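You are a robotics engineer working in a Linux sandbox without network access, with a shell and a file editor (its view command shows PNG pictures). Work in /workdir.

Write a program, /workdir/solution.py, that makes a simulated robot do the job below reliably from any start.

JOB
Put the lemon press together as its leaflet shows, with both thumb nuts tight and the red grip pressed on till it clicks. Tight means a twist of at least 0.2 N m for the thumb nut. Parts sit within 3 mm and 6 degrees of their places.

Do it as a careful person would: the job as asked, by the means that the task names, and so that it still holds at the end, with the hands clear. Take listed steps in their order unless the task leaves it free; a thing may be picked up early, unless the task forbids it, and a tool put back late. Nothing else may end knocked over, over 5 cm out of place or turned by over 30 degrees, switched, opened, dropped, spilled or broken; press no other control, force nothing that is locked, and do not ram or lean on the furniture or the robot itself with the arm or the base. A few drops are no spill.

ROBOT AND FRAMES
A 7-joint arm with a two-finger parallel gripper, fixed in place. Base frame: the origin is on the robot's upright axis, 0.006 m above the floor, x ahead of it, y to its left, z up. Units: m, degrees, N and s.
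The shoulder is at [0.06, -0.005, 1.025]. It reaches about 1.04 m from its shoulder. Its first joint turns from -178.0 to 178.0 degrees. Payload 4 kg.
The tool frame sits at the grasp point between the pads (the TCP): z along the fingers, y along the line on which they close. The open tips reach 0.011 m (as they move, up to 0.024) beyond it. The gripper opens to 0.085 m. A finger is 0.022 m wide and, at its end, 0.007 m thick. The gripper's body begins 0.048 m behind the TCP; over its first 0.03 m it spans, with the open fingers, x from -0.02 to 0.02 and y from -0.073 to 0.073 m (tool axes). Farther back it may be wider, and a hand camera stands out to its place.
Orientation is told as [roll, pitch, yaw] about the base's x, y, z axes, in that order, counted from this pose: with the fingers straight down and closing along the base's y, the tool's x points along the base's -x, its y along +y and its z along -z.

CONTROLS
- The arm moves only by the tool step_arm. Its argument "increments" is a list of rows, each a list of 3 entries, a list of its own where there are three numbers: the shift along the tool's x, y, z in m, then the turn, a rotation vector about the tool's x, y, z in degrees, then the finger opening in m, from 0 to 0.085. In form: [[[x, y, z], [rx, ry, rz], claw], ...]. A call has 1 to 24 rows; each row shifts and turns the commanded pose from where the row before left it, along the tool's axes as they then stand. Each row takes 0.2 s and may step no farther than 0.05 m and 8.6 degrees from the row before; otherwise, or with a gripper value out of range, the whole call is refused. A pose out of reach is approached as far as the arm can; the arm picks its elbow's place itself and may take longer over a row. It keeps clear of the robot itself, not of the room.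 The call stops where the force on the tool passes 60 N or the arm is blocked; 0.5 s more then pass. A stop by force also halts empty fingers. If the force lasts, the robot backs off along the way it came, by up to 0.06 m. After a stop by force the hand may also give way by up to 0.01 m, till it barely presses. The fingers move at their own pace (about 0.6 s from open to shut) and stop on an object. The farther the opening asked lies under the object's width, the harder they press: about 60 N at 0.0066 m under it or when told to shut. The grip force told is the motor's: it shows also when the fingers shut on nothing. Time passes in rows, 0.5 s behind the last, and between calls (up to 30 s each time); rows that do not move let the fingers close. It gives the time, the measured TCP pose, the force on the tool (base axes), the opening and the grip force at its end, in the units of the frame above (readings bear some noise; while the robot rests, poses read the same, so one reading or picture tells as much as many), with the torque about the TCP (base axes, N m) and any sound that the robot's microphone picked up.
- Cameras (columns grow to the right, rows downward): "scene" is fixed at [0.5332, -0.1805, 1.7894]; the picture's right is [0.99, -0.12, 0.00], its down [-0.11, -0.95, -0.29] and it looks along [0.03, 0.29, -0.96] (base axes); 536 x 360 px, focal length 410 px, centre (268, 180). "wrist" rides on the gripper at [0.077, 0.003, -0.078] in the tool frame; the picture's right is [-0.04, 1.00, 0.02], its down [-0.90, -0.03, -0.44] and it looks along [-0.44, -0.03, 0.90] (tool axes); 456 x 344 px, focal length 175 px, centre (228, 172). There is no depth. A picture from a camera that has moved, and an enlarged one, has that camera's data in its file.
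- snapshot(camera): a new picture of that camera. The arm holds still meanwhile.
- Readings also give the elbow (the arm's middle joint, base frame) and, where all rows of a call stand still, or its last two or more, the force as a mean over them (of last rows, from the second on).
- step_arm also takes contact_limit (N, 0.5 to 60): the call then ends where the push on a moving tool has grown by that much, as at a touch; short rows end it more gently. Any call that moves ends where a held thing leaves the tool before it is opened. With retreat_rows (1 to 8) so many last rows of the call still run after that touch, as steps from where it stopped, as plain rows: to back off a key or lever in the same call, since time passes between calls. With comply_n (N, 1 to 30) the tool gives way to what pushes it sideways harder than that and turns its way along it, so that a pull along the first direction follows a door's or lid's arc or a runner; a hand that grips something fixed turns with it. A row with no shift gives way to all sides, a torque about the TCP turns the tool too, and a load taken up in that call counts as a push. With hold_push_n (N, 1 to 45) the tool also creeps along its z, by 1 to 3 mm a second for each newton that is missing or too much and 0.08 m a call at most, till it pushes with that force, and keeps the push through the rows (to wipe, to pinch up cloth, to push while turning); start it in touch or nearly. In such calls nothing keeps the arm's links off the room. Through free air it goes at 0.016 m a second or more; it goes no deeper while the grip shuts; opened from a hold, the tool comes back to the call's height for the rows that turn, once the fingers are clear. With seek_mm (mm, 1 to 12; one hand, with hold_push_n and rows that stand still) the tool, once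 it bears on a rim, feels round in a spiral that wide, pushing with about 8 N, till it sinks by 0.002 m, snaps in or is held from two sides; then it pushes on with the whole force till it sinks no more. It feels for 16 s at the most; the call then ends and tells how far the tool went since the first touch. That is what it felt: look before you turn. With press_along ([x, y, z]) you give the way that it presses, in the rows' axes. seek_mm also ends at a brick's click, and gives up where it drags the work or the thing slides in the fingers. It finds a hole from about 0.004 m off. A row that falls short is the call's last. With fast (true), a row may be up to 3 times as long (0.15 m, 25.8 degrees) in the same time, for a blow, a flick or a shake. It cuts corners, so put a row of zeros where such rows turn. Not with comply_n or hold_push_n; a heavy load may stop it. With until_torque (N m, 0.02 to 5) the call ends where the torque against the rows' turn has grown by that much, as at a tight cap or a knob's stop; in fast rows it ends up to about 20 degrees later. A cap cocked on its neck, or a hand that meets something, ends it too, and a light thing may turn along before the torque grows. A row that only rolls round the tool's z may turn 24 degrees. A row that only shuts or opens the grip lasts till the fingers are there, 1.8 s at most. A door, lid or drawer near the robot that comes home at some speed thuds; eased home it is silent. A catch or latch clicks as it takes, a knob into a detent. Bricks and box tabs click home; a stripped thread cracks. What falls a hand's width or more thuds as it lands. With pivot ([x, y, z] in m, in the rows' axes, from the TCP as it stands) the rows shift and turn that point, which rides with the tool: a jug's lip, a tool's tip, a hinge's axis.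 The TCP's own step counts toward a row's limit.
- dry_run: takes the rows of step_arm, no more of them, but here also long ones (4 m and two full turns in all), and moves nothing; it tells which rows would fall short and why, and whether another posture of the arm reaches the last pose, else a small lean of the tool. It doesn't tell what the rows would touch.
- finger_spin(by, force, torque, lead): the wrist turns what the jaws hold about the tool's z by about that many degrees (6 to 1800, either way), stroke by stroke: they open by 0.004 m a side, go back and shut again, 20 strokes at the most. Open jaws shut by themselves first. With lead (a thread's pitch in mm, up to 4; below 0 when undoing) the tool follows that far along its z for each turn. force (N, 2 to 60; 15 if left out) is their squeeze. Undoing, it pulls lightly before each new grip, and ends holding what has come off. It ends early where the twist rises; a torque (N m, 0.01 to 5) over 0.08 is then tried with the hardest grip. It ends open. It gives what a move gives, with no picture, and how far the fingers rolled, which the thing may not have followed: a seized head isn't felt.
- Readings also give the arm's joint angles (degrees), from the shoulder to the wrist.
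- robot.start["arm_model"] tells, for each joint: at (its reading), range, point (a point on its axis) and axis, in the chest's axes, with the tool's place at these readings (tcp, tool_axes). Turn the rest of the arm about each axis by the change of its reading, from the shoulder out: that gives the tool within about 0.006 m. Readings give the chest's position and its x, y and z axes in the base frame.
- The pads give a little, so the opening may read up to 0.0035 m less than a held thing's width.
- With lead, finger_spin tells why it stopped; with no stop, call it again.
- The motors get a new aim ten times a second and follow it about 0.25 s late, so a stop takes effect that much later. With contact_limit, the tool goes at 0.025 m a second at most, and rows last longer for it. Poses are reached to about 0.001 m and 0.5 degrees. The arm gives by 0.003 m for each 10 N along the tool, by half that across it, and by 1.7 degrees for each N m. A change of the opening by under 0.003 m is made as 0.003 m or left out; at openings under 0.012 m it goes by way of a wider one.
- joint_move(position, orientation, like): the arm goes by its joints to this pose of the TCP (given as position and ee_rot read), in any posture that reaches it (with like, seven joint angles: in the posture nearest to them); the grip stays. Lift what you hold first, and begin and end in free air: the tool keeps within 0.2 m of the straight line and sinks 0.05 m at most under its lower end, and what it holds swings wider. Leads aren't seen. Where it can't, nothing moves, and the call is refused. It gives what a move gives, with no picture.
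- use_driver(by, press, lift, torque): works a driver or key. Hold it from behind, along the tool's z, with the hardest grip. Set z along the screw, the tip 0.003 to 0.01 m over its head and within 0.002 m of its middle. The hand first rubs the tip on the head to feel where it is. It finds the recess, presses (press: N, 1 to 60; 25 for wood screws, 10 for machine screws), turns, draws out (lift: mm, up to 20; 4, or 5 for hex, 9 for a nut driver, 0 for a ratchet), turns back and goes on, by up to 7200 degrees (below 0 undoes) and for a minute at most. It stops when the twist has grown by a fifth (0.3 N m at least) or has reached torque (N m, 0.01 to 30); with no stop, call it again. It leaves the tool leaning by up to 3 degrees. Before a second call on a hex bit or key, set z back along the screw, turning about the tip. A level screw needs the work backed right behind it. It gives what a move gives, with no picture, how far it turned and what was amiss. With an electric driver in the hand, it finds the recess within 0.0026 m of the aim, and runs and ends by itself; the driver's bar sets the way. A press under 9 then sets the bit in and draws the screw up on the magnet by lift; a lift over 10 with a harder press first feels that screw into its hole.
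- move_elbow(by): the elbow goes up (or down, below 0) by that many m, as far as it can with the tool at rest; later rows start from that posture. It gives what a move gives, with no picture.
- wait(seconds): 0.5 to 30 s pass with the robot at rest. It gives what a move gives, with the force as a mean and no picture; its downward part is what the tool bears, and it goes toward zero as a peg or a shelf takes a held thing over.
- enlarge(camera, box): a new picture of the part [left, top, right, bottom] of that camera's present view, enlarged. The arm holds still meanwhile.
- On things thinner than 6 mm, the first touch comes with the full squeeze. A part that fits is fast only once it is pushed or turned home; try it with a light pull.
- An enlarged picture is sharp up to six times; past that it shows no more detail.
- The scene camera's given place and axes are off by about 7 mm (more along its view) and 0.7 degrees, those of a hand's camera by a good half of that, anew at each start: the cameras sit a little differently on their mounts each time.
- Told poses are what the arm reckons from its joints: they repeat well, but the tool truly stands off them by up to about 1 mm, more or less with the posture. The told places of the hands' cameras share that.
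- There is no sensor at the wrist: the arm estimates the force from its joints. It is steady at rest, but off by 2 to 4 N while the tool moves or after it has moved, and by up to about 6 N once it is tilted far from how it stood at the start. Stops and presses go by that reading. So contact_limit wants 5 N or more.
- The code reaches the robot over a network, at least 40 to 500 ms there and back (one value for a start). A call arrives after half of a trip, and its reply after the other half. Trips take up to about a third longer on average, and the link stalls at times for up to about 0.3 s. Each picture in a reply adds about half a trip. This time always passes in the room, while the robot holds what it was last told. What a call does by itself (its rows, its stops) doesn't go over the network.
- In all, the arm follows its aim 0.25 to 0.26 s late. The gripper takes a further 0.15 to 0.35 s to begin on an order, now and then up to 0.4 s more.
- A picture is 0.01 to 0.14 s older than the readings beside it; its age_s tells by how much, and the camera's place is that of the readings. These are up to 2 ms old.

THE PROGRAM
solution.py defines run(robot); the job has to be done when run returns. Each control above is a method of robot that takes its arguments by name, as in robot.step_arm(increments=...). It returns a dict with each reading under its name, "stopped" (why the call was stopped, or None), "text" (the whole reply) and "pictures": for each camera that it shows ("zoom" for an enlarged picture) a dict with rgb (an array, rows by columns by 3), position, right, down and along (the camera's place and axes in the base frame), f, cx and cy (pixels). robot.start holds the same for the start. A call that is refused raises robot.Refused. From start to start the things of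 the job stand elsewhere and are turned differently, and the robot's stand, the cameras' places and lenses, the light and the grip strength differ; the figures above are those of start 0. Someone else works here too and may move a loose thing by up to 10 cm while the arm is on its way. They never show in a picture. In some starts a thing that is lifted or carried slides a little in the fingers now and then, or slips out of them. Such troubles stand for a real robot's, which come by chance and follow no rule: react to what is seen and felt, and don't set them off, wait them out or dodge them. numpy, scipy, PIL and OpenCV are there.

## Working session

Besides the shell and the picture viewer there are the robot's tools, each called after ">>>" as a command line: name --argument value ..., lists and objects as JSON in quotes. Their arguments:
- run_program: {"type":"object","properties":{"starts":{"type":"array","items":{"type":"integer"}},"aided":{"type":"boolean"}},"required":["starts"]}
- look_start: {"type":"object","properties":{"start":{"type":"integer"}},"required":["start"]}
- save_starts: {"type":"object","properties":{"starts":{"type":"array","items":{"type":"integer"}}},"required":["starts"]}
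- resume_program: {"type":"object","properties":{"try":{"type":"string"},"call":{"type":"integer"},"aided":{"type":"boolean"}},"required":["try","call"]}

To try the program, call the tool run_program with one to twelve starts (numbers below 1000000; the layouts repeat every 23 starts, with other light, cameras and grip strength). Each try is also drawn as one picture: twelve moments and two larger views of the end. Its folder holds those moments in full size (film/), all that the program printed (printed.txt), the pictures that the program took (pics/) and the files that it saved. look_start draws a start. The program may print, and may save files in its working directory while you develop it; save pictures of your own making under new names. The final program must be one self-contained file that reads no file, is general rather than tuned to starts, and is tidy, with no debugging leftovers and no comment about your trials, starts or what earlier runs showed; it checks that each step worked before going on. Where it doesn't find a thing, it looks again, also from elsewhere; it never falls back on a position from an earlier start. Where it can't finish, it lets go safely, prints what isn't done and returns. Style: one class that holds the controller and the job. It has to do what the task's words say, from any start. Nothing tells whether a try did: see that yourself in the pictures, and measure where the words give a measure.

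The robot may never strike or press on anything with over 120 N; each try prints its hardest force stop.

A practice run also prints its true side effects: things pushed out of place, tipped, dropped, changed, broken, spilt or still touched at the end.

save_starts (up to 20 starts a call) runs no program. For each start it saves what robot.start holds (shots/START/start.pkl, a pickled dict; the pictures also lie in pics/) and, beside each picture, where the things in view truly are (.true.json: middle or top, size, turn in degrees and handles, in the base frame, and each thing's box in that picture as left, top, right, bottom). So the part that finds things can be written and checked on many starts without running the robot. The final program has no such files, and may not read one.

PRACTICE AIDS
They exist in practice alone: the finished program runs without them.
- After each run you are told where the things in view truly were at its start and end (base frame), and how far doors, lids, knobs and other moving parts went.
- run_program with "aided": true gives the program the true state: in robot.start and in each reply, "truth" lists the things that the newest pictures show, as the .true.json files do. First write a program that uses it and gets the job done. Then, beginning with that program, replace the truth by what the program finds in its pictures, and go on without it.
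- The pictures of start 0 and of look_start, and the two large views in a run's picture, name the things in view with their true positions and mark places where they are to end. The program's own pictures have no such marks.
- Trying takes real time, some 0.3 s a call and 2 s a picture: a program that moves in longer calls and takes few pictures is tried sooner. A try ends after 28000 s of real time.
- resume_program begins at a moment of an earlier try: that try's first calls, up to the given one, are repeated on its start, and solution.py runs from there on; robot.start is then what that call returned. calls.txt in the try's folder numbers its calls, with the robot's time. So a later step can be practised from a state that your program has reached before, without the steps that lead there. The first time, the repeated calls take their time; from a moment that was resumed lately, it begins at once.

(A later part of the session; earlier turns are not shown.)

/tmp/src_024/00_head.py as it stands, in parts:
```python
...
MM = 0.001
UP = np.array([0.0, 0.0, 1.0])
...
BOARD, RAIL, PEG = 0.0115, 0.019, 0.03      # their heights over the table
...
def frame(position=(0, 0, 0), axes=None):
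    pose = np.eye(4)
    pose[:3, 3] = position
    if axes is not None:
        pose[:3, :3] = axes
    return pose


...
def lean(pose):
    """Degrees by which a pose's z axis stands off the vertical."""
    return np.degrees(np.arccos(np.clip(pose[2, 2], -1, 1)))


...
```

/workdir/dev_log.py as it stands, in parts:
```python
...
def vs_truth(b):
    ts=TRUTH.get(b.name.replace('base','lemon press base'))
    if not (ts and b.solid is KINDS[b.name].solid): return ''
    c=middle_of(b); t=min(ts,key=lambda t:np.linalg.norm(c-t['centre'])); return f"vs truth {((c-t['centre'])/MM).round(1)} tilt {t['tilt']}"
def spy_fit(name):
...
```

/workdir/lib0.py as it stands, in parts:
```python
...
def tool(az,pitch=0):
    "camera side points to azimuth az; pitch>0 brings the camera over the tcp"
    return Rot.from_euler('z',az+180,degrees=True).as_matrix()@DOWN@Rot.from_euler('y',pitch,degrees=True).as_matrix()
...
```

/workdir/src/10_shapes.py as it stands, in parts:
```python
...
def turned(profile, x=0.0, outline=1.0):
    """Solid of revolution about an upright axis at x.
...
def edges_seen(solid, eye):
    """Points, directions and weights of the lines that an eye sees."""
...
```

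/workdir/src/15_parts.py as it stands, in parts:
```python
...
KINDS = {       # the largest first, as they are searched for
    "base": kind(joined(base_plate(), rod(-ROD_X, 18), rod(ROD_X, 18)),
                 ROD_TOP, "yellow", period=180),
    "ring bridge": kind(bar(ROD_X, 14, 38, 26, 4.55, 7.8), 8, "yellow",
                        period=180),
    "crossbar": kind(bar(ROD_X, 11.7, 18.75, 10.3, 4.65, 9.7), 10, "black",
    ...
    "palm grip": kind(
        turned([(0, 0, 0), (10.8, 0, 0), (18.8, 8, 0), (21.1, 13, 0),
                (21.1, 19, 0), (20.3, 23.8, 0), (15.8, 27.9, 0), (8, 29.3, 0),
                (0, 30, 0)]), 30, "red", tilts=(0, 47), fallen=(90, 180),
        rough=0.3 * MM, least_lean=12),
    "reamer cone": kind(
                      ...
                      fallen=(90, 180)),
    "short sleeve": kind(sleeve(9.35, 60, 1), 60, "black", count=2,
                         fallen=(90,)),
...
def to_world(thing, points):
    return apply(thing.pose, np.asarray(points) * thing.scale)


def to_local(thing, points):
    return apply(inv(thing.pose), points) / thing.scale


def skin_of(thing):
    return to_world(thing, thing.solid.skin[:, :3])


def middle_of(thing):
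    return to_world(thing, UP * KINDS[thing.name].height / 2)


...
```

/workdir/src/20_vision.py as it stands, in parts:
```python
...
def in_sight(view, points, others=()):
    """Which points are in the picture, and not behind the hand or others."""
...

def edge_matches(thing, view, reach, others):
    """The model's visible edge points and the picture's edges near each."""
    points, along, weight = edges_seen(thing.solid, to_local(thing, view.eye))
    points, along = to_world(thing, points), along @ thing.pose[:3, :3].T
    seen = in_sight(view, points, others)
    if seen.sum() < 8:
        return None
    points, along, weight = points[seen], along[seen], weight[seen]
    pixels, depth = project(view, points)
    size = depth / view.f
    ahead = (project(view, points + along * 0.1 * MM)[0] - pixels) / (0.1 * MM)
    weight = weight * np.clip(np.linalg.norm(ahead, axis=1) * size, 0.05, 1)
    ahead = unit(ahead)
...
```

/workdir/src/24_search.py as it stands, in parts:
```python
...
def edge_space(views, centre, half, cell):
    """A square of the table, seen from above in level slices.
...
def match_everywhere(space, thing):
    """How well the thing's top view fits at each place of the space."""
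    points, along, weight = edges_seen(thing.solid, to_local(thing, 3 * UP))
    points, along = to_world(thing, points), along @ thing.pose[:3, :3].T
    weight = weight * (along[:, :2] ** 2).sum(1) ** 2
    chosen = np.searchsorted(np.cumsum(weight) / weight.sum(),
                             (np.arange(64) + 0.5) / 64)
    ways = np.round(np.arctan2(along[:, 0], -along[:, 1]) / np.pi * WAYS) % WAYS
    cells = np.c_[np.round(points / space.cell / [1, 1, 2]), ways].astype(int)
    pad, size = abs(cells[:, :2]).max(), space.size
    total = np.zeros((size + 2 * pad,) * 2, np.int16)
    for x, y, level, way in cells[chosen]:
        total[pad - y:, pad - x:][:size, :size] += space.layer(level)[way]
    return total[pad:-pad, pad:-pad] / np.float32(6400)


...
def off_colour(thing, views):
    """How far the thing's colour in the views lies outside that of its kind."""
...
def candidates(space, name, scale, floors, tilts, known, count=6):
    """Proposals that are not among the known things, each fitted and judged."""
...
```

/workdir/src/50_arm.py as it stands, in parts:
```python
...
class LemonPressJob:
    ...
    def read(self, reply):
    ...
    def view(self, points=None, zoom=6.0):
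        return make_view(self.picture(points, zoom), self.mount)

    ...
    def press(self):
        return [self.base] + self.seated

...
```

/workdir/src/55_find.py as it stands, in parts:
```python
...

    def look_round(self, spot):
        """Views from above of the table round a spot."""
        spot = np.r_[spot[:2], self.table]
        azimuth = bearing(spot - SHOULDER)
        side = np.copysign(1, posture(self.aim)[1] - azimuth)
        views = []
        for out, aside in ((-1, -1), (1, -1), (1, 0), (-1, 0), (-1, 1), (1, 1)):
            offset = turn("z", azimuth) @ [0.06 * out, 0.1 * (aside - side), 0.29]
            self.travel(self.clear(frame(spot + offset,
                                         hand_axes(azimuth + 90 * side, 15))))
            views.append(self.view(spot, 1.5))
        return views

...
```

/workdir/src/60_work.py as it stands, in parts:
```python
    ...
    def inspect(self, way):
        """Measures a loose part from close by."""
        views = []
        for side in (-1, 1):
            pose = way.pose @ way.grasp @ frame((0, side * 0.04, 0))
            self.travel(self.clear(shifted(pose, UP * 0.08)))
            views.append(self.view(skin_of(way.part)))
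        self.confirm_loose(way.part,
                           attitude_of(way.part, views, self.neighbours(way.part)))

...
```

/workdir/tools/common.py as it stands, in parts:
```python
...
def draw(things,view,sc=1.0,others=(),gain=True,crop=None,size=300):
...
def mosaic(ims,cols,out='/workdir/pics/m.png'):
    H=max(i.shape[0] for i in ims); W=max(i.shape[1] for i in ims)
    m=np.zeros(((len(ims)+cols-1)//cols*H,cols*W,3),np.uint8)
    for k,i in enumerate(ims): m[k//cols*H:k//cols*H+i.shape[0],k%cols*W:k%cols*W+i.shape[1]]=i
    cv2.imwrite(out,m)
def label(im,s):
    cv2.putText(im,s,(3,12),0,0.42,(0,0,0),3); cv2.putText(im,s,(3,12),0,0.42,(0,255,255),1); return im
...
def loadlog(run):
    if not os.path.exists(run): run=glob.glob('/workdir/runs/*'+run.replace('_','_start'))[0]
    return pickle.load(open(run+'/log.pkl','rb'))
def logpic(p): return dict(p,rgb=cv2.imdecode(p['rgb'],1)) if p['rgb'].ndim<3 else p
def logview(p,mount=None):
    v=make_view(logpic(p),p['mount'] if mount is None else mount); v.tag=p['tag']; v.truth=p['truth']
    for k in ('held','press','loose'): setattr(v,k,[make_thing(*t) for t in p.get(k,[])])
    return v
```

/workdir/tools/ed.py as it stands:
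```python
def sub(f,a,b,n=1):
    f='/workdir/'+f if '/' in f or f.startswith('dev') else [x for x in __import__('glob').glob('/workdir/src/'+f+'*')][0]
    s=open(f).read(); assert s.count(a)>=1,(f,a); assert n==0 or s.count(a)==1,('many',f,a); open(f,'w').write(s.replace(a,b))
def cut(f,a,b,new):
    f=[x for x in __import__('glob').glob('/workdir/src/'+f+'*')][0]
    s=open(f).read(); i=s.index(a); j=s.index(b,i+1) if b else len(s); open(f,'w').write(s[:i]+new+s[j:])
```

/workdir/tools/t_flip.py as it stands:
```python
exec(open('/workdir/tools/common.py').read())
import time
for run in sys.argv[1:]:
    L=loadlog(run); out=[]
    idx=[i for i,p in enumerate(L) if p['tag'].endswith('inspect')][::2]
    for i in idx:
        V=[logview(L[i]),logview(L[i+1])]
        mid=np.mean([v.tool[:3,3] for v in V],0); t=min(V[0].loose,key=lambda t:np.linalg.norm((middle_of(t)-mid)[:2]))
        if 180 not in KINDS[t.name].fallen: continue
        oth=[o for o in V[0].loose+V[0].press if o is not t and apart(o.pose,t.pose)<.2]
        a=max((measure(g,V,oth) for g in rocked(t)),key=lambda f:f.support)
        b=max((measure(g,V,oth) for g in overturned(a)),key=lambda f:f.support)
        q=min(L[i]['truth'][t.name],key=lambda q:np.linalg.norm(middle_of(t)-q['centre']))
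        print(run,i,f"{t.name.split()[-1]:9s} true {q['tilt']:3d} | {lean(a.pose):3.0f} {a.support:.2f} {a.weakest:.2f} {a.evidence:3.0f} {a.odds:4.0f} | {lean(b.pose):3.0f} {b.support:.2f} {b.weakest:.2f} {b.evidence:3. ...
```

```bash
cd /workdir; for s in 69 71 73 75 77 79; do echo "######## $s"; grep "=====\|!!!!!\|plan\|attitude\|passed its limit" runs/025_start$s/log.txt | awk '/plan/{p=$0; next} /attitude/{print $0 " <-" substr(p,index(p,"cost")); next} {print}' | sed 's/vs truth//; s/ open [0-9.]*//; s/  attitude//; s/ lean [0-9.]* r / r /' | cut -c1-135 | uniq -c | sed 's/^ *1 //'; done
```

```text
######## 69
===== thumb nut
!!!!! nodrop thumb nut
===== guide bush
!!!!! nodrop guide bush
===== palm grip
!!!!! nodrop palm grip
===== steel beaker
 steel beaker p47 lean 0 sup 0.59 odds 30  [-0.3  0.4  1.5] tilt 0 <-
     11 !!!!! steel beaker the arm was stopped on its way
!!!!! GAVE UP steel beaker
===== domed plunger
!!!!! dropfail the arm was stopped on its way
 domed plunger p232 lean 0 sup 0.57 odds 47  [-0.  -0.3  1.3] tilt 0 <-cost 2.37 pitch 20 aside False r 0.797
!!!!! RECOVERED domed plunger  [-0.4  0.5  0.8] tilt 0
#417 t614 travel<set_aside n24 [394.  147.8 877.6] e[ 5.9  4.8 17.8] 1.8 F[1 4 2] o11.7 g68 [ -28   25  -61  134 -119  -22  128] {'stop
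!!!!! domed plunger the arm was stopped on its way
!!!!! RECOVERED domed plunger  [ 0.2 -0.2 -0.6] tilt 2
!!!!! domed plunger the arm was stopped on its way
!!!!! RECOVERED domed plunger  [-0.4  0.5 -0.7] tilt 10
===== crossbar
 crossbar p237 lean 0 sup 0.60 odds 59  [-0.1 -0.2  0.3] tilt 0 <-cost 2.201 pitch 20 aside False r 0.797
     11 !!!!! crossbar the arm was stopped on its way
!!!!! GAVE UP crossbar
######## 71
===== thumb nut
!!!!! nodrop thumb nut
===== guide bush
!!!!! nodrop guide bush
===== palm grip
 palm grip p47 lean 48 sup 0.81 odds 32  [ 0.1  0.7 -1.4] tilt 47 <-
 palm grip p58 lean 0 sup 0.80 odds 37  [-0.5 -0.  -3.6] tilt 180 <-cost 0.349 pitch 0 aside False r 0.36
!!!!! FLIPMISS 0.819 39.016
 palm grip p63 lean 1 sup 0.78 odds 35  [-0.4  0.4 -4.1] tilt 180 <-cost 71.482 pitch -180 aside True r 0.38
!!!!! FLIPMISS 0.799 37.497
 palm grip p68 lean 1 sup 0.80 odds 38  [ 0.1 -0.1 -3.8] tilt 179 <-cost 71.816 pitch -180 aside True r 0.375
!!!!! FLIPMISS 0.812 38.43
 palm grip p73 lean 1 sup 0.83 odds 41  [-0.2  0.3 -3.8] tilt 180 <-cost 71.509 pitch -180 aside True r 0.403
!!!!! FLIPMISS 0.836 40.61
 palm grip p78 lean 1 sup 0.80 odds 37  [-0.3 -0.2 -4. ] tilt 180 <-cost 71.38 pitch -180 aside True r 0.387
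!!!!! FLIPMISS 0.797 36.899
 palm grip p83 lean 1 sup 0.83 odds 41  [-0.2 -0.3 -3.9] tilt 180 <-cost 71.559 pitch -180 aside True r 0.434
!!!!! FLIPMISS 0.831 40.543
!!!!! GAVE UP palm grip
===== steel beaker
 steel beaker p88 lean 0 sup 0.69 odds 57  [-0.6  0.3  1.6] tilt 0 <-cost 71.754 pitch -180 aside True r 0.433
 steel beaker p99 lean 91 sup 0.19 odds -19  [10.5 -1.1 10.7] tilt 87 <-cost 40.631 pitch -90 aside True r 0.425
!!!!! steel beaker it is not where it was seen
 thumb nut p143 lean 0 sup 0.73 odds 35  [-0.  -0.7  0.6] tilt 0 <-cost 1.058 pitch 10 aside True r 0.665
!!!!! steel beaker the hand can't get at it
 steel beaker p190 lean 95 sup 0.09 odds -26  [-100.5  520.7    1.8] tilt 87 <-cost 7.529 pitch 60 aside True r 0.611
!!!!! steel beaker it is not where it was seen
 steel beaker p198 lean 98 sup 0.02 odds -23  [ 45.1 458.2  14.8] tilt 87 <-cost 35.439 pitch 90 aside True r 0.598
!!!!! steel beaker it is not where it was seen
 steel beaker p242 lean 96 sup 0.03 odds -25  [ 82.8 409.4   5. ] tilt 87 <-cost 32.634 pitch 80 aside True r 0.593
!!!!! steel beaker it is not where it was seen
!!!!! steel beaker the hand can't get at it
 steel beaker p328 lean 98 sup 0.10 odds -18  [ 252.5 -380.1    4. ] tilt 87 <-cost 36.471 pitch 100 aside True r 0.704
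!!!!! steel beaker it is not where it was seen
 steel beaker p336 lean 91 sup 0.12 odds -21  [ 258.6 -303.8   -4.1] tilt 87 <-cost 35.268 pitch 100 aside True r 0.679
!!!!! steel beaker it is not where it was seen
 steel beaker p380 lean 177 sup 0.08 odds -25  [ 65.6 607.3  36.7] tilt 87 <-cost 12.976 pitch 50 aside False r 0.792
!!!!! steel beaker it is not where it was seen
!!!!! GAVE UP steel beaker
===== domed plunger
 domed plunger p382 lean 0 sup 0.80 odds 35  [-0.6 -0.9  0.2] tilt 0 <-cost 12.976 pitch 50 aside False r 0.792
 domed plunger p393 lean 110 sup 0.37 odds -23  [-0.7  0.3 -0.8] tilt 108 <-cost 14.33 pitch 80 aside True r 0.342
 domed plunger p398 lean 0 sup 0.59 odds 53  [-0.2 -0.1  0.9] tilt 0 <-cost 0.706 pitch 0 aside False r 0.401
!!!!! RECOVERED domed plunger  [ 0.4 -0.4  1.3] tilt 0
===== crossbar
 crossbar p403 lean 0 sup 0.54 odds 23  [-0.1 -0.5 -0.4] tilt 0 <-cost 0.304 pitch 0 aside False r 0.4
 crossbar p414 lean 0 sup 0.65 odds 80  [-0.2 -0.5 -0.3] tilt 180 <-cost 2.751 pitch 0 aside False r 0.6
!!!!! RECOVERED crossbar  [ 0.2 -0.2  0.2] tilt 180
######## 73
===== thumb nut
!!!!! nodrop thumb nut
===== guide bush
!!!!! nodrop guide bush
===== palm grip
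!!!!! nodrop palm grip
===== steel beaker
 steel beaker p47 lean 0 sup 0.66 odds 51  [ 0.6 -1.3  1.6] tilt 0 <-
 steel beaker p94 lean 96 sup 0.06 odds -29  [-57.5 457.   -4.3] tilt 87 <-cost 10.805 pitch 50 aside True r 0.725
!!!!! steel beaker it is not where it was seen
 steel beaker p102 lean 107 sup 0.02 odds -17  [124.1 236.8   8.2] tilt 87 <-cost 35.717 pitch 110 aside True r 0.675
!!!!! steel beaker it is not where it was seen
!!!!! steel beaker the hand can't get at it
 steel beaker p152 lean 108 sup 0.18 odds -10  [-27.3   8.5  16.6] tilt 87 <-cost 12.589 pitch -40 aside True r 0.573
!!!!! steel beaker it is not where it was seen
 thumb nut p196 lean 0 sup 0.53 odds 4  [ 0.6 -0.9  0.6] tilt 0 <-cost 4.56 pitch 30 aside True r 0.723
#334 t416 travel<set_aside n12 [568.4  47.8 822.5] e[ 2.9  0.1 25. ] 1.2 F[0 0 2] o26.7 g52 [ 26  34  22 122  34  -4 -54] {'stopped': '
!!!!! steel beaker the arm was stopped on its way
!!!!! steel beaker the hand can't get at it
 steel beaker p243 lean 0 sup 0.65 odds 58  [-0.4 -1.2  0.8] tilt 0 <-cost 3.358 pitch 0 aside False r 0.483
!!!!! RECOVERED steel beaker  [ 0.1 -1.1  1.2] tilt 0
===== domed plunger
 domed plunger p248 lean 0 sup 0.86 odds 45  [ 0.6 -1.6  0.4] tilt 0 <-cost 3.324 pitch 0 aside False r 0.482
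 domed plunger p259 lean 109 sup 0.38 odds -19  [ 0.2  0.6 -0.4] tilt 108 <-cost 16.164 pitch 80 aside True r 0.455
!!!!! domed plunger the fingers did not get round it
 domed plunger p262 lean 109 sup 0.37 odds -22  [ 0.   0.5 -0.3] tilt 108 <-cost 27.8 pitch 80 aside True r 0.456
!!!!! domed plunger the fingers did not get round it
 domed plunger p265 lean 109 sup 0.39 odds -16  [ 0.3  0.6 -0.6] tilt 108 <-cost 38.837 pitch 80 aside True r 0.456
!!!!! domed plunger it sits askew in the fingers
 domed plunger p270 lean 0 sup 0.02 odds -169  [  0.1 -22.3   3.5] tilt 0 <-cost 3.676 pitch 0 aside False r 0.439
!!!!! domed plunger it is not where it was seen
 domed plunger p314 lean 0 sup 0.48 odds 11  [ 0.9 -1.3  0.3] tilt 0 <-cost 3.301 pitch 0 aside False r 0.452
!!!!! RECOVERED domed plunger  [ 1.  -0.7 -0.1] tilt 0
===== crossbar
 crossbar p319 lean 0 sup 0.64 odds 68  [ 0.8 -0.6  0. ] tilt 0 <-cost 3.27 pitch 0 aside False r 0.452
 crossbar p330 lean 0 sup 0.63 odds 67  [ 1.1 -0.9 -0.3] tilt 0 <-cost 2.809 pitch 0 aside False r 0.625
!!!!! RECOVERED crossbar  [ 0.2 -0.9  0.3] tilt 0
######## 75
===== thumb nut
!!!!! nodrop thumb nut
===== guide bush
!!!!! nodrop guide bush
===== palm grip
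!!!!! nodrop palm grip
===== reamer cone
!!!!! nodrop reamer cone
===== pip strainer
!!!!! nodrop pip strainer
===== long sleeve
 long sleeve p47 lean 0 sup 0.87 odds 12  [0.4 0.6 0.4] tilt 0 <-
 long sleeve p94 lean 102 sup 0.10 odds -9  [125.5 365.3 -42.7] tilt 0 <-cost 13.658 pitch -70 aside False r 0.768
!!!!! long sleeve it is not where it was seen
 long sleeve p102 lean 104 sup 0.02 odds -31  [  8.4 560.6 -42.3] tilt 0 <-cost 52.032 pitch 110 aside True r 0.831
!!!!! long sleeve it is not where it was seen
 long sleeve p110 lean 99 sup 0.12 odds -9  [ 64.7 459.  -42.4] tilt 0 <-cost 13.486 pitch -70 aside False r 0.818
!!!!! long sleeve it is not where it was seen
 long sleeve p118 lean 94 sup 0.05 odds -34  [-17.2 322.6 -45.9] tilt 0 <-cost 11.506 pitch 70 aside False r 0.613
!!!!! long sleeve it is not where it was seen
 long sleeve p162 lean 95 sup 0.12 odds -22  [-27.8 528.  -32.1] tilt 0 <-cost 47.281 pitch 100 aside True r 0.785
!!!!! long sleeve it is not where it was seen
 thumb nut p206 lean 0 sup 0.68 odds 31  [-0.3  0.5  0.8] tilt 0 <-cost 0.534 pitch 10 aside True r 0.683
!!!!! long sleeve the hand can't get at it
 long sleeve p217 lean 0 sup 0.05 odds -38  [ -5.2 288.5 -14.1] tilt 0 <-cost 8.944 pitch 20 aside False r 0.604
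!!!!! long sleeve it is not where it was seen
 long sleeve p225 lean 89 sup 0.08 odds -32  [-135.6   92.8  -32.6] tilt 0 <-cost 13.853 pitch 70 aside False r 0.354
!!!!! long sleeve it is not where it was seen
 long sleeve p233 lean 90 sup 0.44 odds -0  [-158.9  127.4  -33.6] tilt 0 <-cost 14.995 pitch -70 aside False r 0.403
!!!!! long sleeve the fingers did not get round it
!!!!! GAVE UP long sleeve
######## 77
===== thumb nut
!!!!! nodrop thumb nut
===== guide bush
!!!!! nodrop guide bush
===== palm grip
!!!!! nodrop palm grip
===== reamer cone
!!!!! nodrop reamer cone
===== pip strainer
!!!!! nodrop pip strainer
===== long sleeve
 long sleeve p47 lean 0 sup 0.83 odds 11  [-0.3 -0.4 -0.4] tilt 0 <-
 long sleeve p58 lean 90 sup 0.66 odds 18  [ 0.  -0.1 -0.8] tilt 90 <-cost 11.806 pitch 70 aside False r 0.418
!!!!! RECOVERED long sleeve  [-0.5  0.4 -0.6] tilt 90
######## 79
===== thumb nut
!!!!! nodrop thumb nut
===== guide bush
!!!!! nodrop guide bush
===== palm grip
!!!!! nodrop palm grip
===== steel beaker
 steel beaker p47 lean 0 sup 0.51 odds 14  [ 0.7 -0.2  1.9] tilt 0 <-
 steel beaker p58 lean 177 sup 0.37 odds -7  [ 0.7  1.1 -3.1] tilt 180 <-cost 0.508 pitch -10 aside True r 0.385
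 steel beaker p63 lean 177 sup 0.30 odds -13  [-1.1  1.3 -2.4] tilt 180 <-cost 74.163 pitch -180 aside True r 0.421
 steel beaker p68 lean 177 sup 0.25 odds -17  [-0.3  0.2 -1.8] tilt 180 <-cost 73.836 pitch -180 aside True r 0.407
 steel beaker p73 lean 177 sup 0.33 odds -11  [-0.7  0.6 -2.4] tilt 180 <-cost 73.83 pitch -180 aside True r 0.443
 steel beaker p78 lean 177 sup 0.32 odds -11  [-0.8  0.6 -2.3] tilt 179 <-cost 73.823 pitch -180 aside True r 0.449
 steel beaker p83 lean 177 sup 0.32 odds -11  [-0.4  1.1 -2. ] tilt 180 <-cost 73.723 pitch -180 aside True r 0.388
!!!!! GAVE UP steel beaker
===== domed plunger
 domed plunger p88 lean 0 sup 0.71 odds 34  [0.4 0.3 1.8] tilt 0 <-cost 73.841 pitch -180 aside True r 0.385
 domed plunger p99 lean 110 sup 0.36 odds -11  [-146.4   76.4  -37.7] tilt 0 <-cost 48.089 pitch 110 aside True r 0.533
!!!!! domed plunger it sits askew in the fingers
 domed plunger p104 lean 109 sup 0.36 odds -26  [-171.5   62.8  -37. ] tilt 0 <-cost 13.401 pitch 80 aside True r 0.537
 domed plunger p109 lean 1 sup 0.51 odds 24  [-215.8   86.9    1.5] tilt 0 <-cost 0.652 pitch 0 aside False r 0.508
!!!!! RECOVERED domed plunger  [-216.    86.6   41.2] tilt 0
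===== crossbar
 crossbar p114 lean 0 sup 0.55 odds 37  [-0.   1.2  0.2] tilt 0 <-cost 0.288 pitch 0 aside False r 0.507
 crossbar p125 lean 0 sup 0.55 odds 40  [ -34.6 -552.9  -19.1] tilt 0 <-cost 2.729 pitch 0 aside False r 0.474
!!!!! RECOVERED crossbar  [ -34.  -553.5   21.8] tilt 0
```

```bash
cd /workdir
cat tools/v.py; python3 - <<'E'
exec(open('/workdir/tools/common.py').read())
ims=[]
for run,idx in (('025_75',[52,53,54,55,56,57]),('025_71',[58,95,99,100]),('025_73',[54,55]),('025_79',[58,59]),('025_73',[259,261])):
    L=loadlog(run)
    for i in idx: ims.append(label(cv2.resize(logpic(L[i])['rgb'][:,:,::-1],None,fx=.62,fy=.62,interpolation=cv2.INTER_AREA),f'{run} {i} {L[i]["tag"]}'))
mosaic(ims,4)
E
```

```text
exec(open('/workdir/tools/common.py').read())
# v.py run cols scale [-n] idx|a:b ...
L=loadlog(sys.argv[1]); cols=int(sys.argv[2]); sc=float(sys.argv[3]); idx=[]
for a in sys.argv[4:]:
    if a.isdigit(): idx.append(int(a))
    elif ':' in a: idx+=range(*map(int,a.split(':')))
ims=[]
for i in idx:
    v=logview(L[i]); T=[] if '-n' in sys.argv else v.held+(v.press+v.loose if '-a' in sys.argv else [])
    ims.append(label(draw(T,v,sc),'%d %s'%(i,L[i]['tag'])))
mosaic(ims,cols)
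```

View /workdir/pics/m.png

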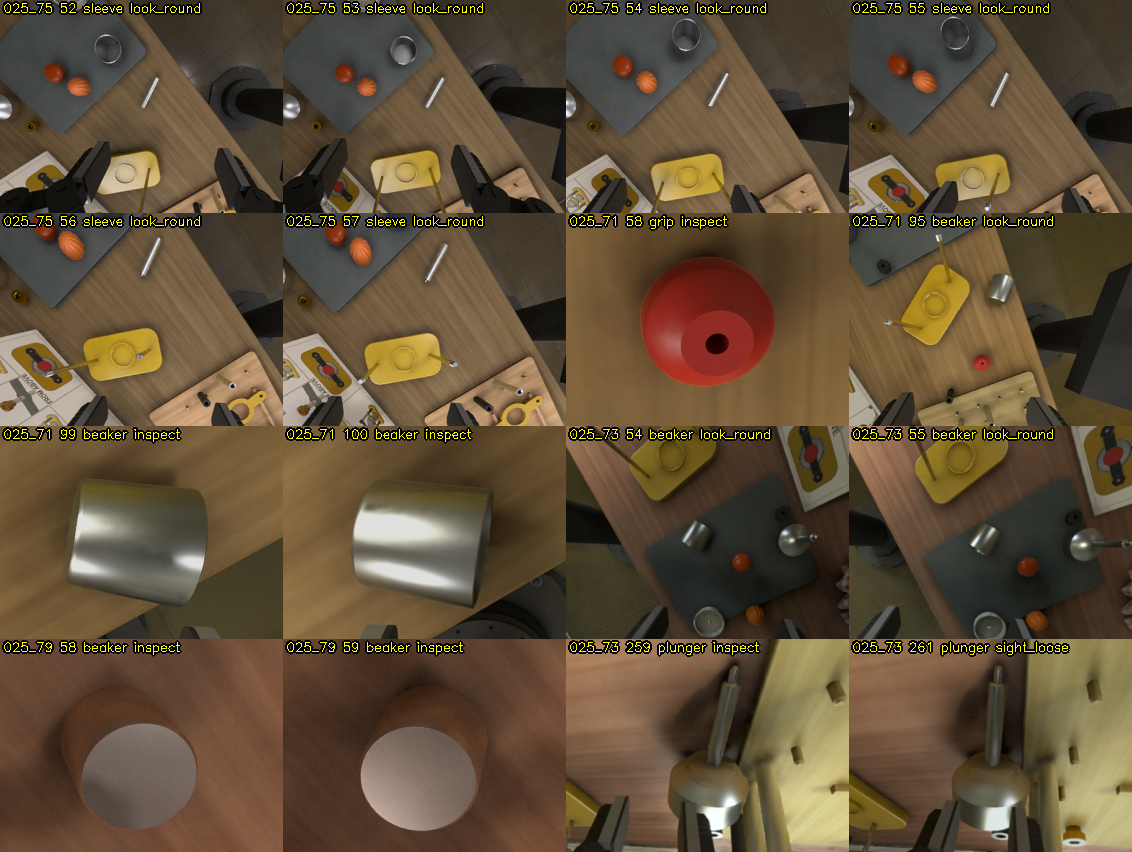

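```bash
cd /workdir && cat > tools/t_fall.py <<'E'
exec(open('/workdir/tools/common.py').read())
import time
CASES=[('025_75',52,'long sleeve'),('025_77',52,'long sleeve'),('025_71',93,'steel beaker'),('025_73',52,'steel beaker'),('025_79',52,'steel beaker'),('025_71',52,'palm grip'),('025_71',387,'domed plunger'),('025_73',253,'domed plunger'),('025_79',93,'domed plunger'),('024_47',354,'thumb nut'),('024_34',52,'short sleeve')]
ims=[]
for k in (map(int,sys.argv[1:]) if sys.argv[1:] else range(len(CASES))):
    run,i,name=CASES[k]
    L=loadlog(run); V=[logview(p) for p in L[i:i+6]]; assert all('look_round' in v.tag for v in V),[v.tag for v in V]
    base=V[0].press[0]; table=base.pose[2,3]; known=V[0].press+V[0].loose
    tr=[q for q in L[i+5]['truth'][name] if not any(np.linalg.norm(middle_of(t)-q['centre'])<.01 for t in known)][0]
    del L
    c=np.mean([v.tool[:3,3] for v in V],0) if run=='025_79' and i>60 else np.array(tr['centre'])+.03
    sp=edge_space(V,c,.24,2*MM); F=[]
    for tilt in KINDS[name].tilts+KINDS[name].fallen: F+=candidates(sp,name,base.scale,table+np.array([0,BOARD]),[tilt],known)
    F.sort(key=lambda t:-t.merit); print(run,name,tr['centre'],tr['tilt'])
    near=[t for t in F if np.linalg.norm(middle_of(t)-tr['centre'])<.03]
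    for t in F[:3]+[t for t in near[:2] if not any(t is u for u in F[:3])]: print(f'    merit {t.merit:.2f} score {t.score:.2f} sup {t.support:.2f} weak {t.weakest:.2f} ev {t.evidence:.0f} col {off_colour(t,V):.2f} lean {lean(t.pose):.0f} off',((middle_of(t)-tr['centre'])/MM).round())
    t=(near or F)[0]; v=max(V,key=lambda v:in_sight(v,skin_of(t)).mean()); ims.append(draw([t],v,crop=t,size=250))
mosaic(ims,4)
E
python3 tools/t_fall.py
```

```text
025_75 long sleeve [0.588, -0.081, 0.747] 90
    merit 0.14 score 0.37 sup 0.23 weak 0.09 ev 56 col 0.00 lean 93 off [-5.  3.  2.]
    merit 0.09 score 0.35 sup 0.22 weak 0.03 ev 34 col 0.00 lean 92 off [245. 216.   3.]
    merit 0.08 score 0.33 sup 0.22 weak 0.00 ev 30 col 0.00 lean 89 off [227. 239.   2.]
    merit 0.08 score 0.34 sup 0.18 weak 0.03 ev 43 col 0.00 lean 90 off [10. -1.  4.]
025_77 long sleeve [0.449, 0.114, 0.754] 90
    merit 0.26 score 0.60 sup 0.35 weak 0.22 ev 85 col 0.00 lean 92 off [-1. -0.  0.]
    merit 0.09 score 0.38 sup 0.17 weak 0.05 ev 41 col 0.00 lean 92 off [ 4. -9.  0.]
    merit 0.07 score 0.31 sup 0.17 weak 0.02 ev 38 col 0.00 lean 89 off [-12.  -7.   1.]
025_71 steel beaker [0.45, 0.036, 0.762] 87
    merit 0.21 score 0.53 sup 0.34 weak 0.14 ev 98 col 0.00 lean 99 off [ 8. -2. 12.]
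    merit 0.17 score 0.25 sup 0.19 weak 0.17 ev 172 col 0.00 lean 14 off [ 1. -3.  1.]
    merit 0.17 score 0.23 sup 0.23 weak 0.14 ev 64 col 0.00 lean 172 off [-22. 181.   2.]
025_73 steel beaker [0.597, 0.085, 0.773] 87
    merit 0.18 score 0.49 sup 0.38 weak 0.09 ev 134 col 0.00 lean 91 off [  5.  -5. -13.]
    merit 0.17 score 0.47 sup 0.37 weak 0.06 ev 209 col 0.00 lean 89 off [-39.  12. -13.]
    merit 0.16 score 0.44 sup 0.35 weak 0.07 ev 121 col 0.00 lean 91 off [  8.   5. -14.]
025_79 steel beaker [0.373, -0.233, 0.772] 180
    merit 0.34 score 0.29 sup 0.38 weak 0.32 ev 106 col 0.00 lean 179 off [-0. -0. -2.]
    merit 0.20 score 0.13 sup 0.27 weak 0.16 ev 234 col 0.00 lean 17 off [ 2. -7.  4.]
    merit 0.20 score 0.37 sup 0.34 weak 0.27 ev 293 col 0.00 lean 14 off [-0. -3. -4.]
025_71 palm grip [0.398, 0.121, 0.751] 180
    merit 0.74 score 0.73 sup 0.76 weak 0.73 ev 249 col 0.00 lean 177 off [-1. -0.  1.]
    merit 0.74 score 0.71 sup 0.75 weak 0.73 ev 247 col 0.00 lean 0 off [-1. -0. -3.]
    merit 0.61 score 0.67 sup 0.70 weak 0.62 ev 220 col 0.00 lean 34 off [ 0. -0. -2.]
025_71 domed plunger [0.341, 0.148, 0.757] 108
    merit 0.22 score 0.24 sup 0.28 weak 0.20 ev 203 col 0.00 lean 108 off [-2.  0.  0.]
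    merit 0.17 score 0.29 sup 0.19 weak 0.17 ev 142 col 0.00 lean 105 off [1. 6. 2.]
    merit 0.09 score 0.20 sup 0.13 weak 0.08 ev 159 col 0.00 lean 0 off [ 28. -25.  38.]
025_73 domed plunger [0.285, 0.333, 0.756] 108
    merit 0.30 score 0.29 sup 0.34 weak 0.28 ev 206 col 0.00 lean 109 off [-0. -0.  0.]
    merit 0.13 score 0.21 sup 0.18 weak 0.11 ev 124 col 0.00 lean 108 off [ 2. -7. -2.]
    merit 0.11 score 0.16 sup 0.11 weak 0.10 ev 72 col 0.00 lean 107 off [-24. -25.  10.]
025_79 domed plunger [0.559, -0.513, 0.817] 0
    merit 0.27 score 0.26 sup 0.30 weak 0.26 ev 198 col 0.00 lean 108 off [-145.   75.  -37.]
    merit 0.23 score 0.19 sup 0.27 weak 0.21 ev 178 col 0.00 lean 108 off [-146.   79.  -37.]
    merit 0.09 score 0.12 sup 0.11 weak 0.08 ev 119 col 0.00 lean 0 off [-187.   68.    9.]
024_47 thumb nut [0.236, 0.549, 0.757] 180
    merit 0.41 score 0.37 sup 0.42 weak 0.41 ev 164 col 0.00 lean 0 off [ 1. -1. -8.]
    merit 0.28 score 0.45 sup 0.28 weak 0.27 ev 168 col 0.00 lean 176 off [ 1. -1. -2.]
    merit 0.08 score 0.18 sup 0.10 weak 0.08 ev 39 col 0.00 lean 0 off [13. -5. -7.]
024_34 short sleeve [0.477, 0.046, 0.789] 0
    merit 0.46 score 0.43 sup 0.51 weak 0.44 ev 260 col 0.00 lean 0 off [ 0.  0. -0.]
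    merit 0.14 score 0.35 sup 0.33 weak 0.05 ev 140 col 0.00 lean 92 off [ 76. -42. -29.]
    merit 0.12 score 0.36 sup 0.25 weak 0.06 ev 66 col 0.00 lean 92 off [-146.  170.  -26.]
```

View /workdir/pics/m.png

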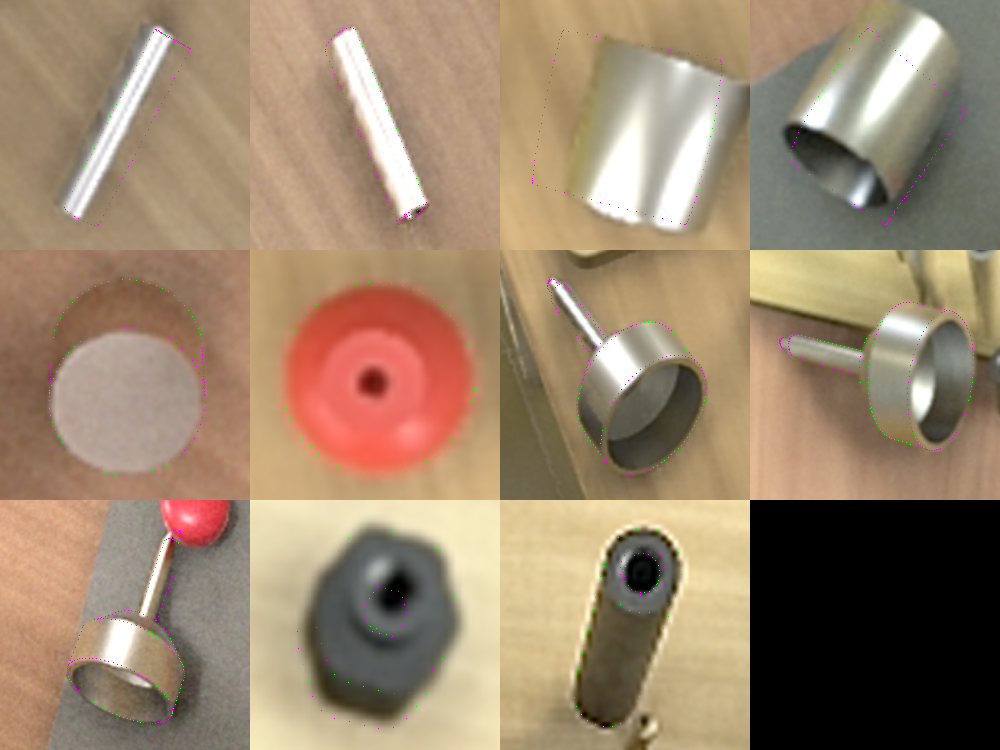

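```bash
cd /workdir && python3 - <<'E'
exec(open('/workdir/tools/common.py').read())
for run,name,idx in (('025_75','long sleeve',[52,53,54,55,56,57,65,75,85,94,102,130,170,230]),('025_71','steel beaker',[93,94,95,96,97,98,99,100,101,106,130,200]),('025_73','steel beaker',[52,53,54,55,56,57,70,94,150]),('025_77','long sleeve',[52,53,54,55,56,57,58])):
    L=loadlog(run)
    print(run,[(i,*[(np.array(q['centre'][:2])/MM).round(1).tolist() for q in L[i]['truth'][name] if q['tilt']>45]) for i in idx])
E
```

```text
025_75 [(52, [588.0, -81.0]), (53, [588.0, -81.0]), (54, [588.0, -81.0]), (55, [588.0, -81.0]), (56, [588.0, -81.0]), (57, [588.0, -81.0]), (65, [588.0, -81.0]), (75, [588.0, -81.0]), (85, [588.0, -81.0]), (94, [588.0, -81.0]), (102, [588.0, -81.0]), (130, [588.0, -81.0]), (170, [588.0, -81.0]), (230, [584.0, -81.0])]
025_71 [(93, [450.0, 36.0]), (94, [450.0, 36.0]), (95, [450.0, 36.0]), (96, [450.0, 36.0]), (97, [450.0, 36.0]), (98, [450.0, 36.0]), (99, [450.0, 36.0]), (100, [450.0, 36.0]), (101, [450.0, 36.0]), (106, [450.0, 36.0]), (130, [450.0, 36.0]), (200, [450.0, 36.0])]
025_73 [(52, [597.0, 85.0]), (53, [597.0, 85.0]), (54, [597.0, 85.0]), (55, [597.0, 85.0]), (56, [597.0, 85.0]), (57, [597.0, 85.0]), (70, [597.0, 85.0]), (94, [597.0, 85.0]), (150, [597.0, 85.0])]
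025_77 [(52, [449.0, 114.0]), (53, [449.0, 114.0]), (54, [449.0, 114.0]), (55, [449.0, 114.0]), (56, [449.0, 114.0]), (57, [449.0, 114.0]), (58, [449.0, 114.0])]
```

```bash
cd /workdir && grep -n "edges_seen" src/*.py tools/common.py | cut -c1-150; python3 - <<'E'
exec(open('tools/ed.py').read())
sub('20','''def edge_matches(thing, view, reach, others):
    """The model's visible edge points and the picture's edges near each."""
    points, along, weight = edges_seen(thing.solid, to_local(thing, view.eye))
    points, along = to_world(thing, points), along @ thing.pose[:3, :3].T
''','''def lines_of(thing, eye):
    """A thing's edges as an eye sees them, in the base frame. Those that are
    faint while it stands and mirrors the table show well when it lies."""
    points, along, weight = edges_seen(thing.solid, to_local(thing, eye))
    return (to_world(thing, points), along @ thing.pose[:3, :3].T,
            weight ** (1 if lean(thing.pose) < 60 else 0.2))


def edge_matches(thing, view, reach, others):
    """The model's visible edge points and the picture's edges near each."""
    points, along, weight = lines_of(thing, view.eye)
''')
sub('24','''    points, along, weight = edges_seen(thing.solid, to_local(thing, 3 * UP))
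    points, along = to_world(thing, points), along @ thing.pose[:3, :3].T
''','''    points, along, weight = lines_of(thing, 3 * UP)
''')
sub('15','''        turned([(0, 0, 0), (10.8, 0, 0), (18.8, 8, 0), (21.1, 13, 0),
                (21.1, 19, 0), (20.3, 23.8, 0), (15.8, 27.9, 0), (8, 29.3, 0),
                (0, 30, 0)]), 30, "red", tilts=(0, 47), fallen=(90, 180),
        rough=0.3 * MM, least_lean=12),''','''        turned([(0, 10, 0), (3.4, 10, 0), (3.4, 0, 1), (10.8, 0, 1), (18.8, 8, 0),
                (21.1, 13, 0), (21.1, 19, 0), (20.3, 23.8, 0), (15.8, 27.9, 0),
                (8, 29.3, 0), (0, 30, 0)]), 30, "red", tilts=(0, 47),
        fallen=(90, 180), rough=0.3 * MM, least_lean=12),''')
E
python3 tools/t_fall.py 0 1 2 3 4 5 6 7 9; python3 tools/t_flip.py 025_71 025_79 024_33 024_50 | grep "grip\|beaker"
```

```text
src/10_shapes.py:140:def edges_seen(solid, eye):
src/20_vision.py:80:    points, along, weight = edges_seen(thing.solid, to_local(thing, view.eye))
src/24_search.py:59:    points, along, weight = edges_seen(thing.solid, to_local(thing, 3 * UP))
tools/common.py:57:                t=TT[gi]; P,A,W=edges_seen(t.solid,to_local(t,v.eye)); pp=project(v,to_world(t,P))[0]; a=unit(project(v,to_world(t,
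025_75 long sleeve [0.588, -0.081, 0.747] 90
    merit 0.12 score 0.43 sup 0.31 weak 0.03 ev 102 col 0.00 lean 91 off [245. 216.   1.]
    merit 0.11 score 0.39 sup 0.33 weak 0.00 ev 135 col 0.00 lean 91 off [ 62. 154.   9.]
    merit 0.11 score 0.40 sup 0.32 weak 0.00 ev 134 col 0.00 lean 91 off [ 74. 156.   9.]
025_77 long sleeve [0.449, 0.114, 0.754] 90
    merit 0.30 score 0.61 sup 0.37 weak 0.26 ev 170 col 0.00 lean 89 off [-1. -0. -1.]
    merit 0.11 score 0.44 sup 0.23 weak 0.04 ev 111 col 0.00 lean 93 off [ 4. -8. -0.]
    merit 0.09 score 0.37 sup 0.24 weak 0.01 ev 112 col 0.00 lean 89 off [-12.  -7.   1.]
025_71 steel beaker [0.45, 0.036, 0.762] 87
    merit 0.18 score 0.42 sup 0.24 weak 0.15 ev 123 col 0.00 lean 99 off [ 8. -1. 14.]
    merit 0.17 score 0.25 sup 0.19 weak 0.17 ev 172 col 0.00 lean 14 off [ 1. -3.  1.]
    merit 0.16 score 0.33 sup 0.27 weak 0.10 ev 141 col 0.00 lean 84 off [-146.  178.    2.]
025_73 steel beaker [0.597, 0.085, 0.773] 87
    merit 0.13 score 0.38 sup 0.23 weak 0.09 ev 114 col 0.00 lean 92 off [  5.  -5. -12.]
    merit 0.13 score 0.26 sup 0.18 weak 0.10 ev 105 col 0.00 lean 0 off [165. 195. -12.]
    merit 0.12 score 0.34 sup 0.29 weak 0.04 ev 211 col 0.00 lean 89 off [-39.  12. -13.]
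    merit 0.12 score 0.18 sup 0.14 weak 0.11 ev 71 col 0.00 lean 178 off [ 8. -4.  1.]
025_79 steel beaker [0.373, -0.233, 0.772] 180
    merit 0.43 score 0.39 sup 0.45 weak 0.42 ev 226 col 0.00 lean 179 off [-0. -0. -2.]
    merit 0.26 score 0.12 sup 0.31 weak 0.23 ev 154 col 0.00 lean 160 off [-9.  1.  7.]
    merit 0.20 score 0.13 sup 0.27 weak 0.16 ev 234 col 0.00 lean 17 off [ 2. -7.  4.]
025_71 palm grip [0.398, 0.121, 0.751] 180
    merit 0.74 score 0.71 sup 0.75 weak 0.73 ev 247 col 0.00 lean 0 off [-1. -0. -3.]
    merit 0.61 score 0.67 sup 0.70 weak 0.62 ev 220 col 0.00 lean 34 off [ 0. -0. -2.]
    merit 0.53 score 0.61 sup 0.54 weak 0.52 ev 344 col 0.00 lean 179 off [-0. -0.  1.]
025_71 domed plunger [0.341, 0.148, 0.757] 108
    merit 0.24 score 0.33 sup 0.29 weak 0.22 ev 306 col 0.00 lean 107 off [-0.  2.  2.]
    merit 0.16 score 0.25 sup 0.19 weak 0.14 ev 204 col 0.00 lean 105 off [4. 8. 2.]
    merit 0.14 score 0.20 sup 0.18 weak 0.12 ev 189 col 0.00 lean 109 off [-7. -8. -3.]
025_73 domed plunger [0.285, 0.333, 0.756] 108
    merit 0.29 score 0.32 sup 0.33 weak 0.26 ev 295 col 0.00 lean 108 off [ 0. -0.  1.]
    merit 0.10 score 0.18 sup 0.12 weak 0.09 ev 110 col 0.00 lean 104 off [-27. -21.  -0.]
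    merit 0.09 score 0.21 sup 0.14 weak 0.07 ev 130 col 0.00 lean 107 off [  6. -10.   8.]
024_47 thumb nut [0.236, 0.549, 0.757] 180
    merit 0.41 score 0.37 sup 0.42 weak 0.41 ev 164 col 0.00 lean 0 off [ 1. -1. -8.]
    merit 0.26 score 0.44 sup 0.27 weak 0.25 ev 220 col 0.00 lean 176 off [ 2. -1. -2.]
    merit 0.08 score 0.18 sup 0.10 weak 0.08 ev 39 col 0.00 lean 0 off [13. -5. -7.]
025_71 47 grip      true  47 |  48 0.81 0.74  73   32 | 132 0.40 0.28  65   -8
025_71 58 grip      true 180 |   0 0.80 0.76  85   37 | 179 0.84 0.81 173   81
025_71 63 grip      true 180 | 179 0.80 0.76 164   72 |   1 0.79 0.74  83   36
025_71 68 grip      true 179 | 178 0.82 0.79 170   77 |   1 0.80 0.76  86   38
025_71 73 grip      true 180 |   1 0.83 0.78  89   41 | 178 0.83 0.81 173   80
025_71 78 grip      true 180 | 178 0.83 0.81 171   79 |   1 0.81 0.75  88   39
025_71 83 grip      true 180 |   1 0.83 0.78  90   41 | 178 0.83 0.81 172   79
025_71 88 beaker    true   0 |   0 0.69 0.59 162   57 | 175 0.47 0.29  62    2
025_71 99 beaker    true  87 |  98 0.13 0.07  20  -50 |  90 0.18 0.07  45  -69
025_71 190 beaker    true  87 |  83 0.07 0.02  21 -124 |  97 0.09 0.02  10  -43
025_71 198 beaker    true  87 |  84 0.10 0.05  27  -94 |  94 0.10 0.05  15  -50
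025_71 242 beaker    true  87 |  87 0.10 0.06  27  -94 |  96 0.11 0.05  16  -50
025_71 328 beaker    true  87 |  87 0.10 0.02  26  -88 |  88 0.09 0.02  13  -50
025_71 336 beaker    true  87 |  88 0.17 0.03  42  -67 |  89 0.20 0.05  26  -33
025_71 380 beaker    true  87 |   0 0.05 0.04  11  -86 | 177 0.11 0.08  13  -38
025_79 47 beaker    true   0 |   0 0.51 0.46 118   14 | 176 0.31 0.19  53  -23
025_79 58 beaker    true 180 |  12 0.19 0.11  53  -69 | 177 0.42 0.40  69   -5
025_79 63 beaker    true 180 | 177 0.34 0.30  53  -18 |   7 0.20 0.16  47  -60
025_79 68 beaker    true 180 | 177 0.30 0.26  47  -23 |   7 0.19 0.18  46  -62
025_79 73 beaker    true 180 | 177 0.36 0.33  57  -14 |   9 0.18 0.13  44  -65
025_79 78 beaker    true 179 | 177 0.36 0.31  56  -15 |   9 0.19 0.15  45  -62
025_79 83 beaker    true 180 | 177 0.35 0.31  56  -16 |   9 0.18 0.15  43  -65
024_33 79 beaker    true   0 |   0 0.65 0.61 186   58 | 175 0.43 0.36  69   -3
024_33 350 grip      true   0 |   0 0.83 0.79  88   40 | 174 0.45 0.43  92   -0
024_50 75 beaker    true   0 |   0 0.74 0.68 210   82 | 175 0.45 0.36  73    1
024_50 507 grip      true   0 |   0 0.85 0.79  89   42 | 173 0.45 0.38  92   -1
```

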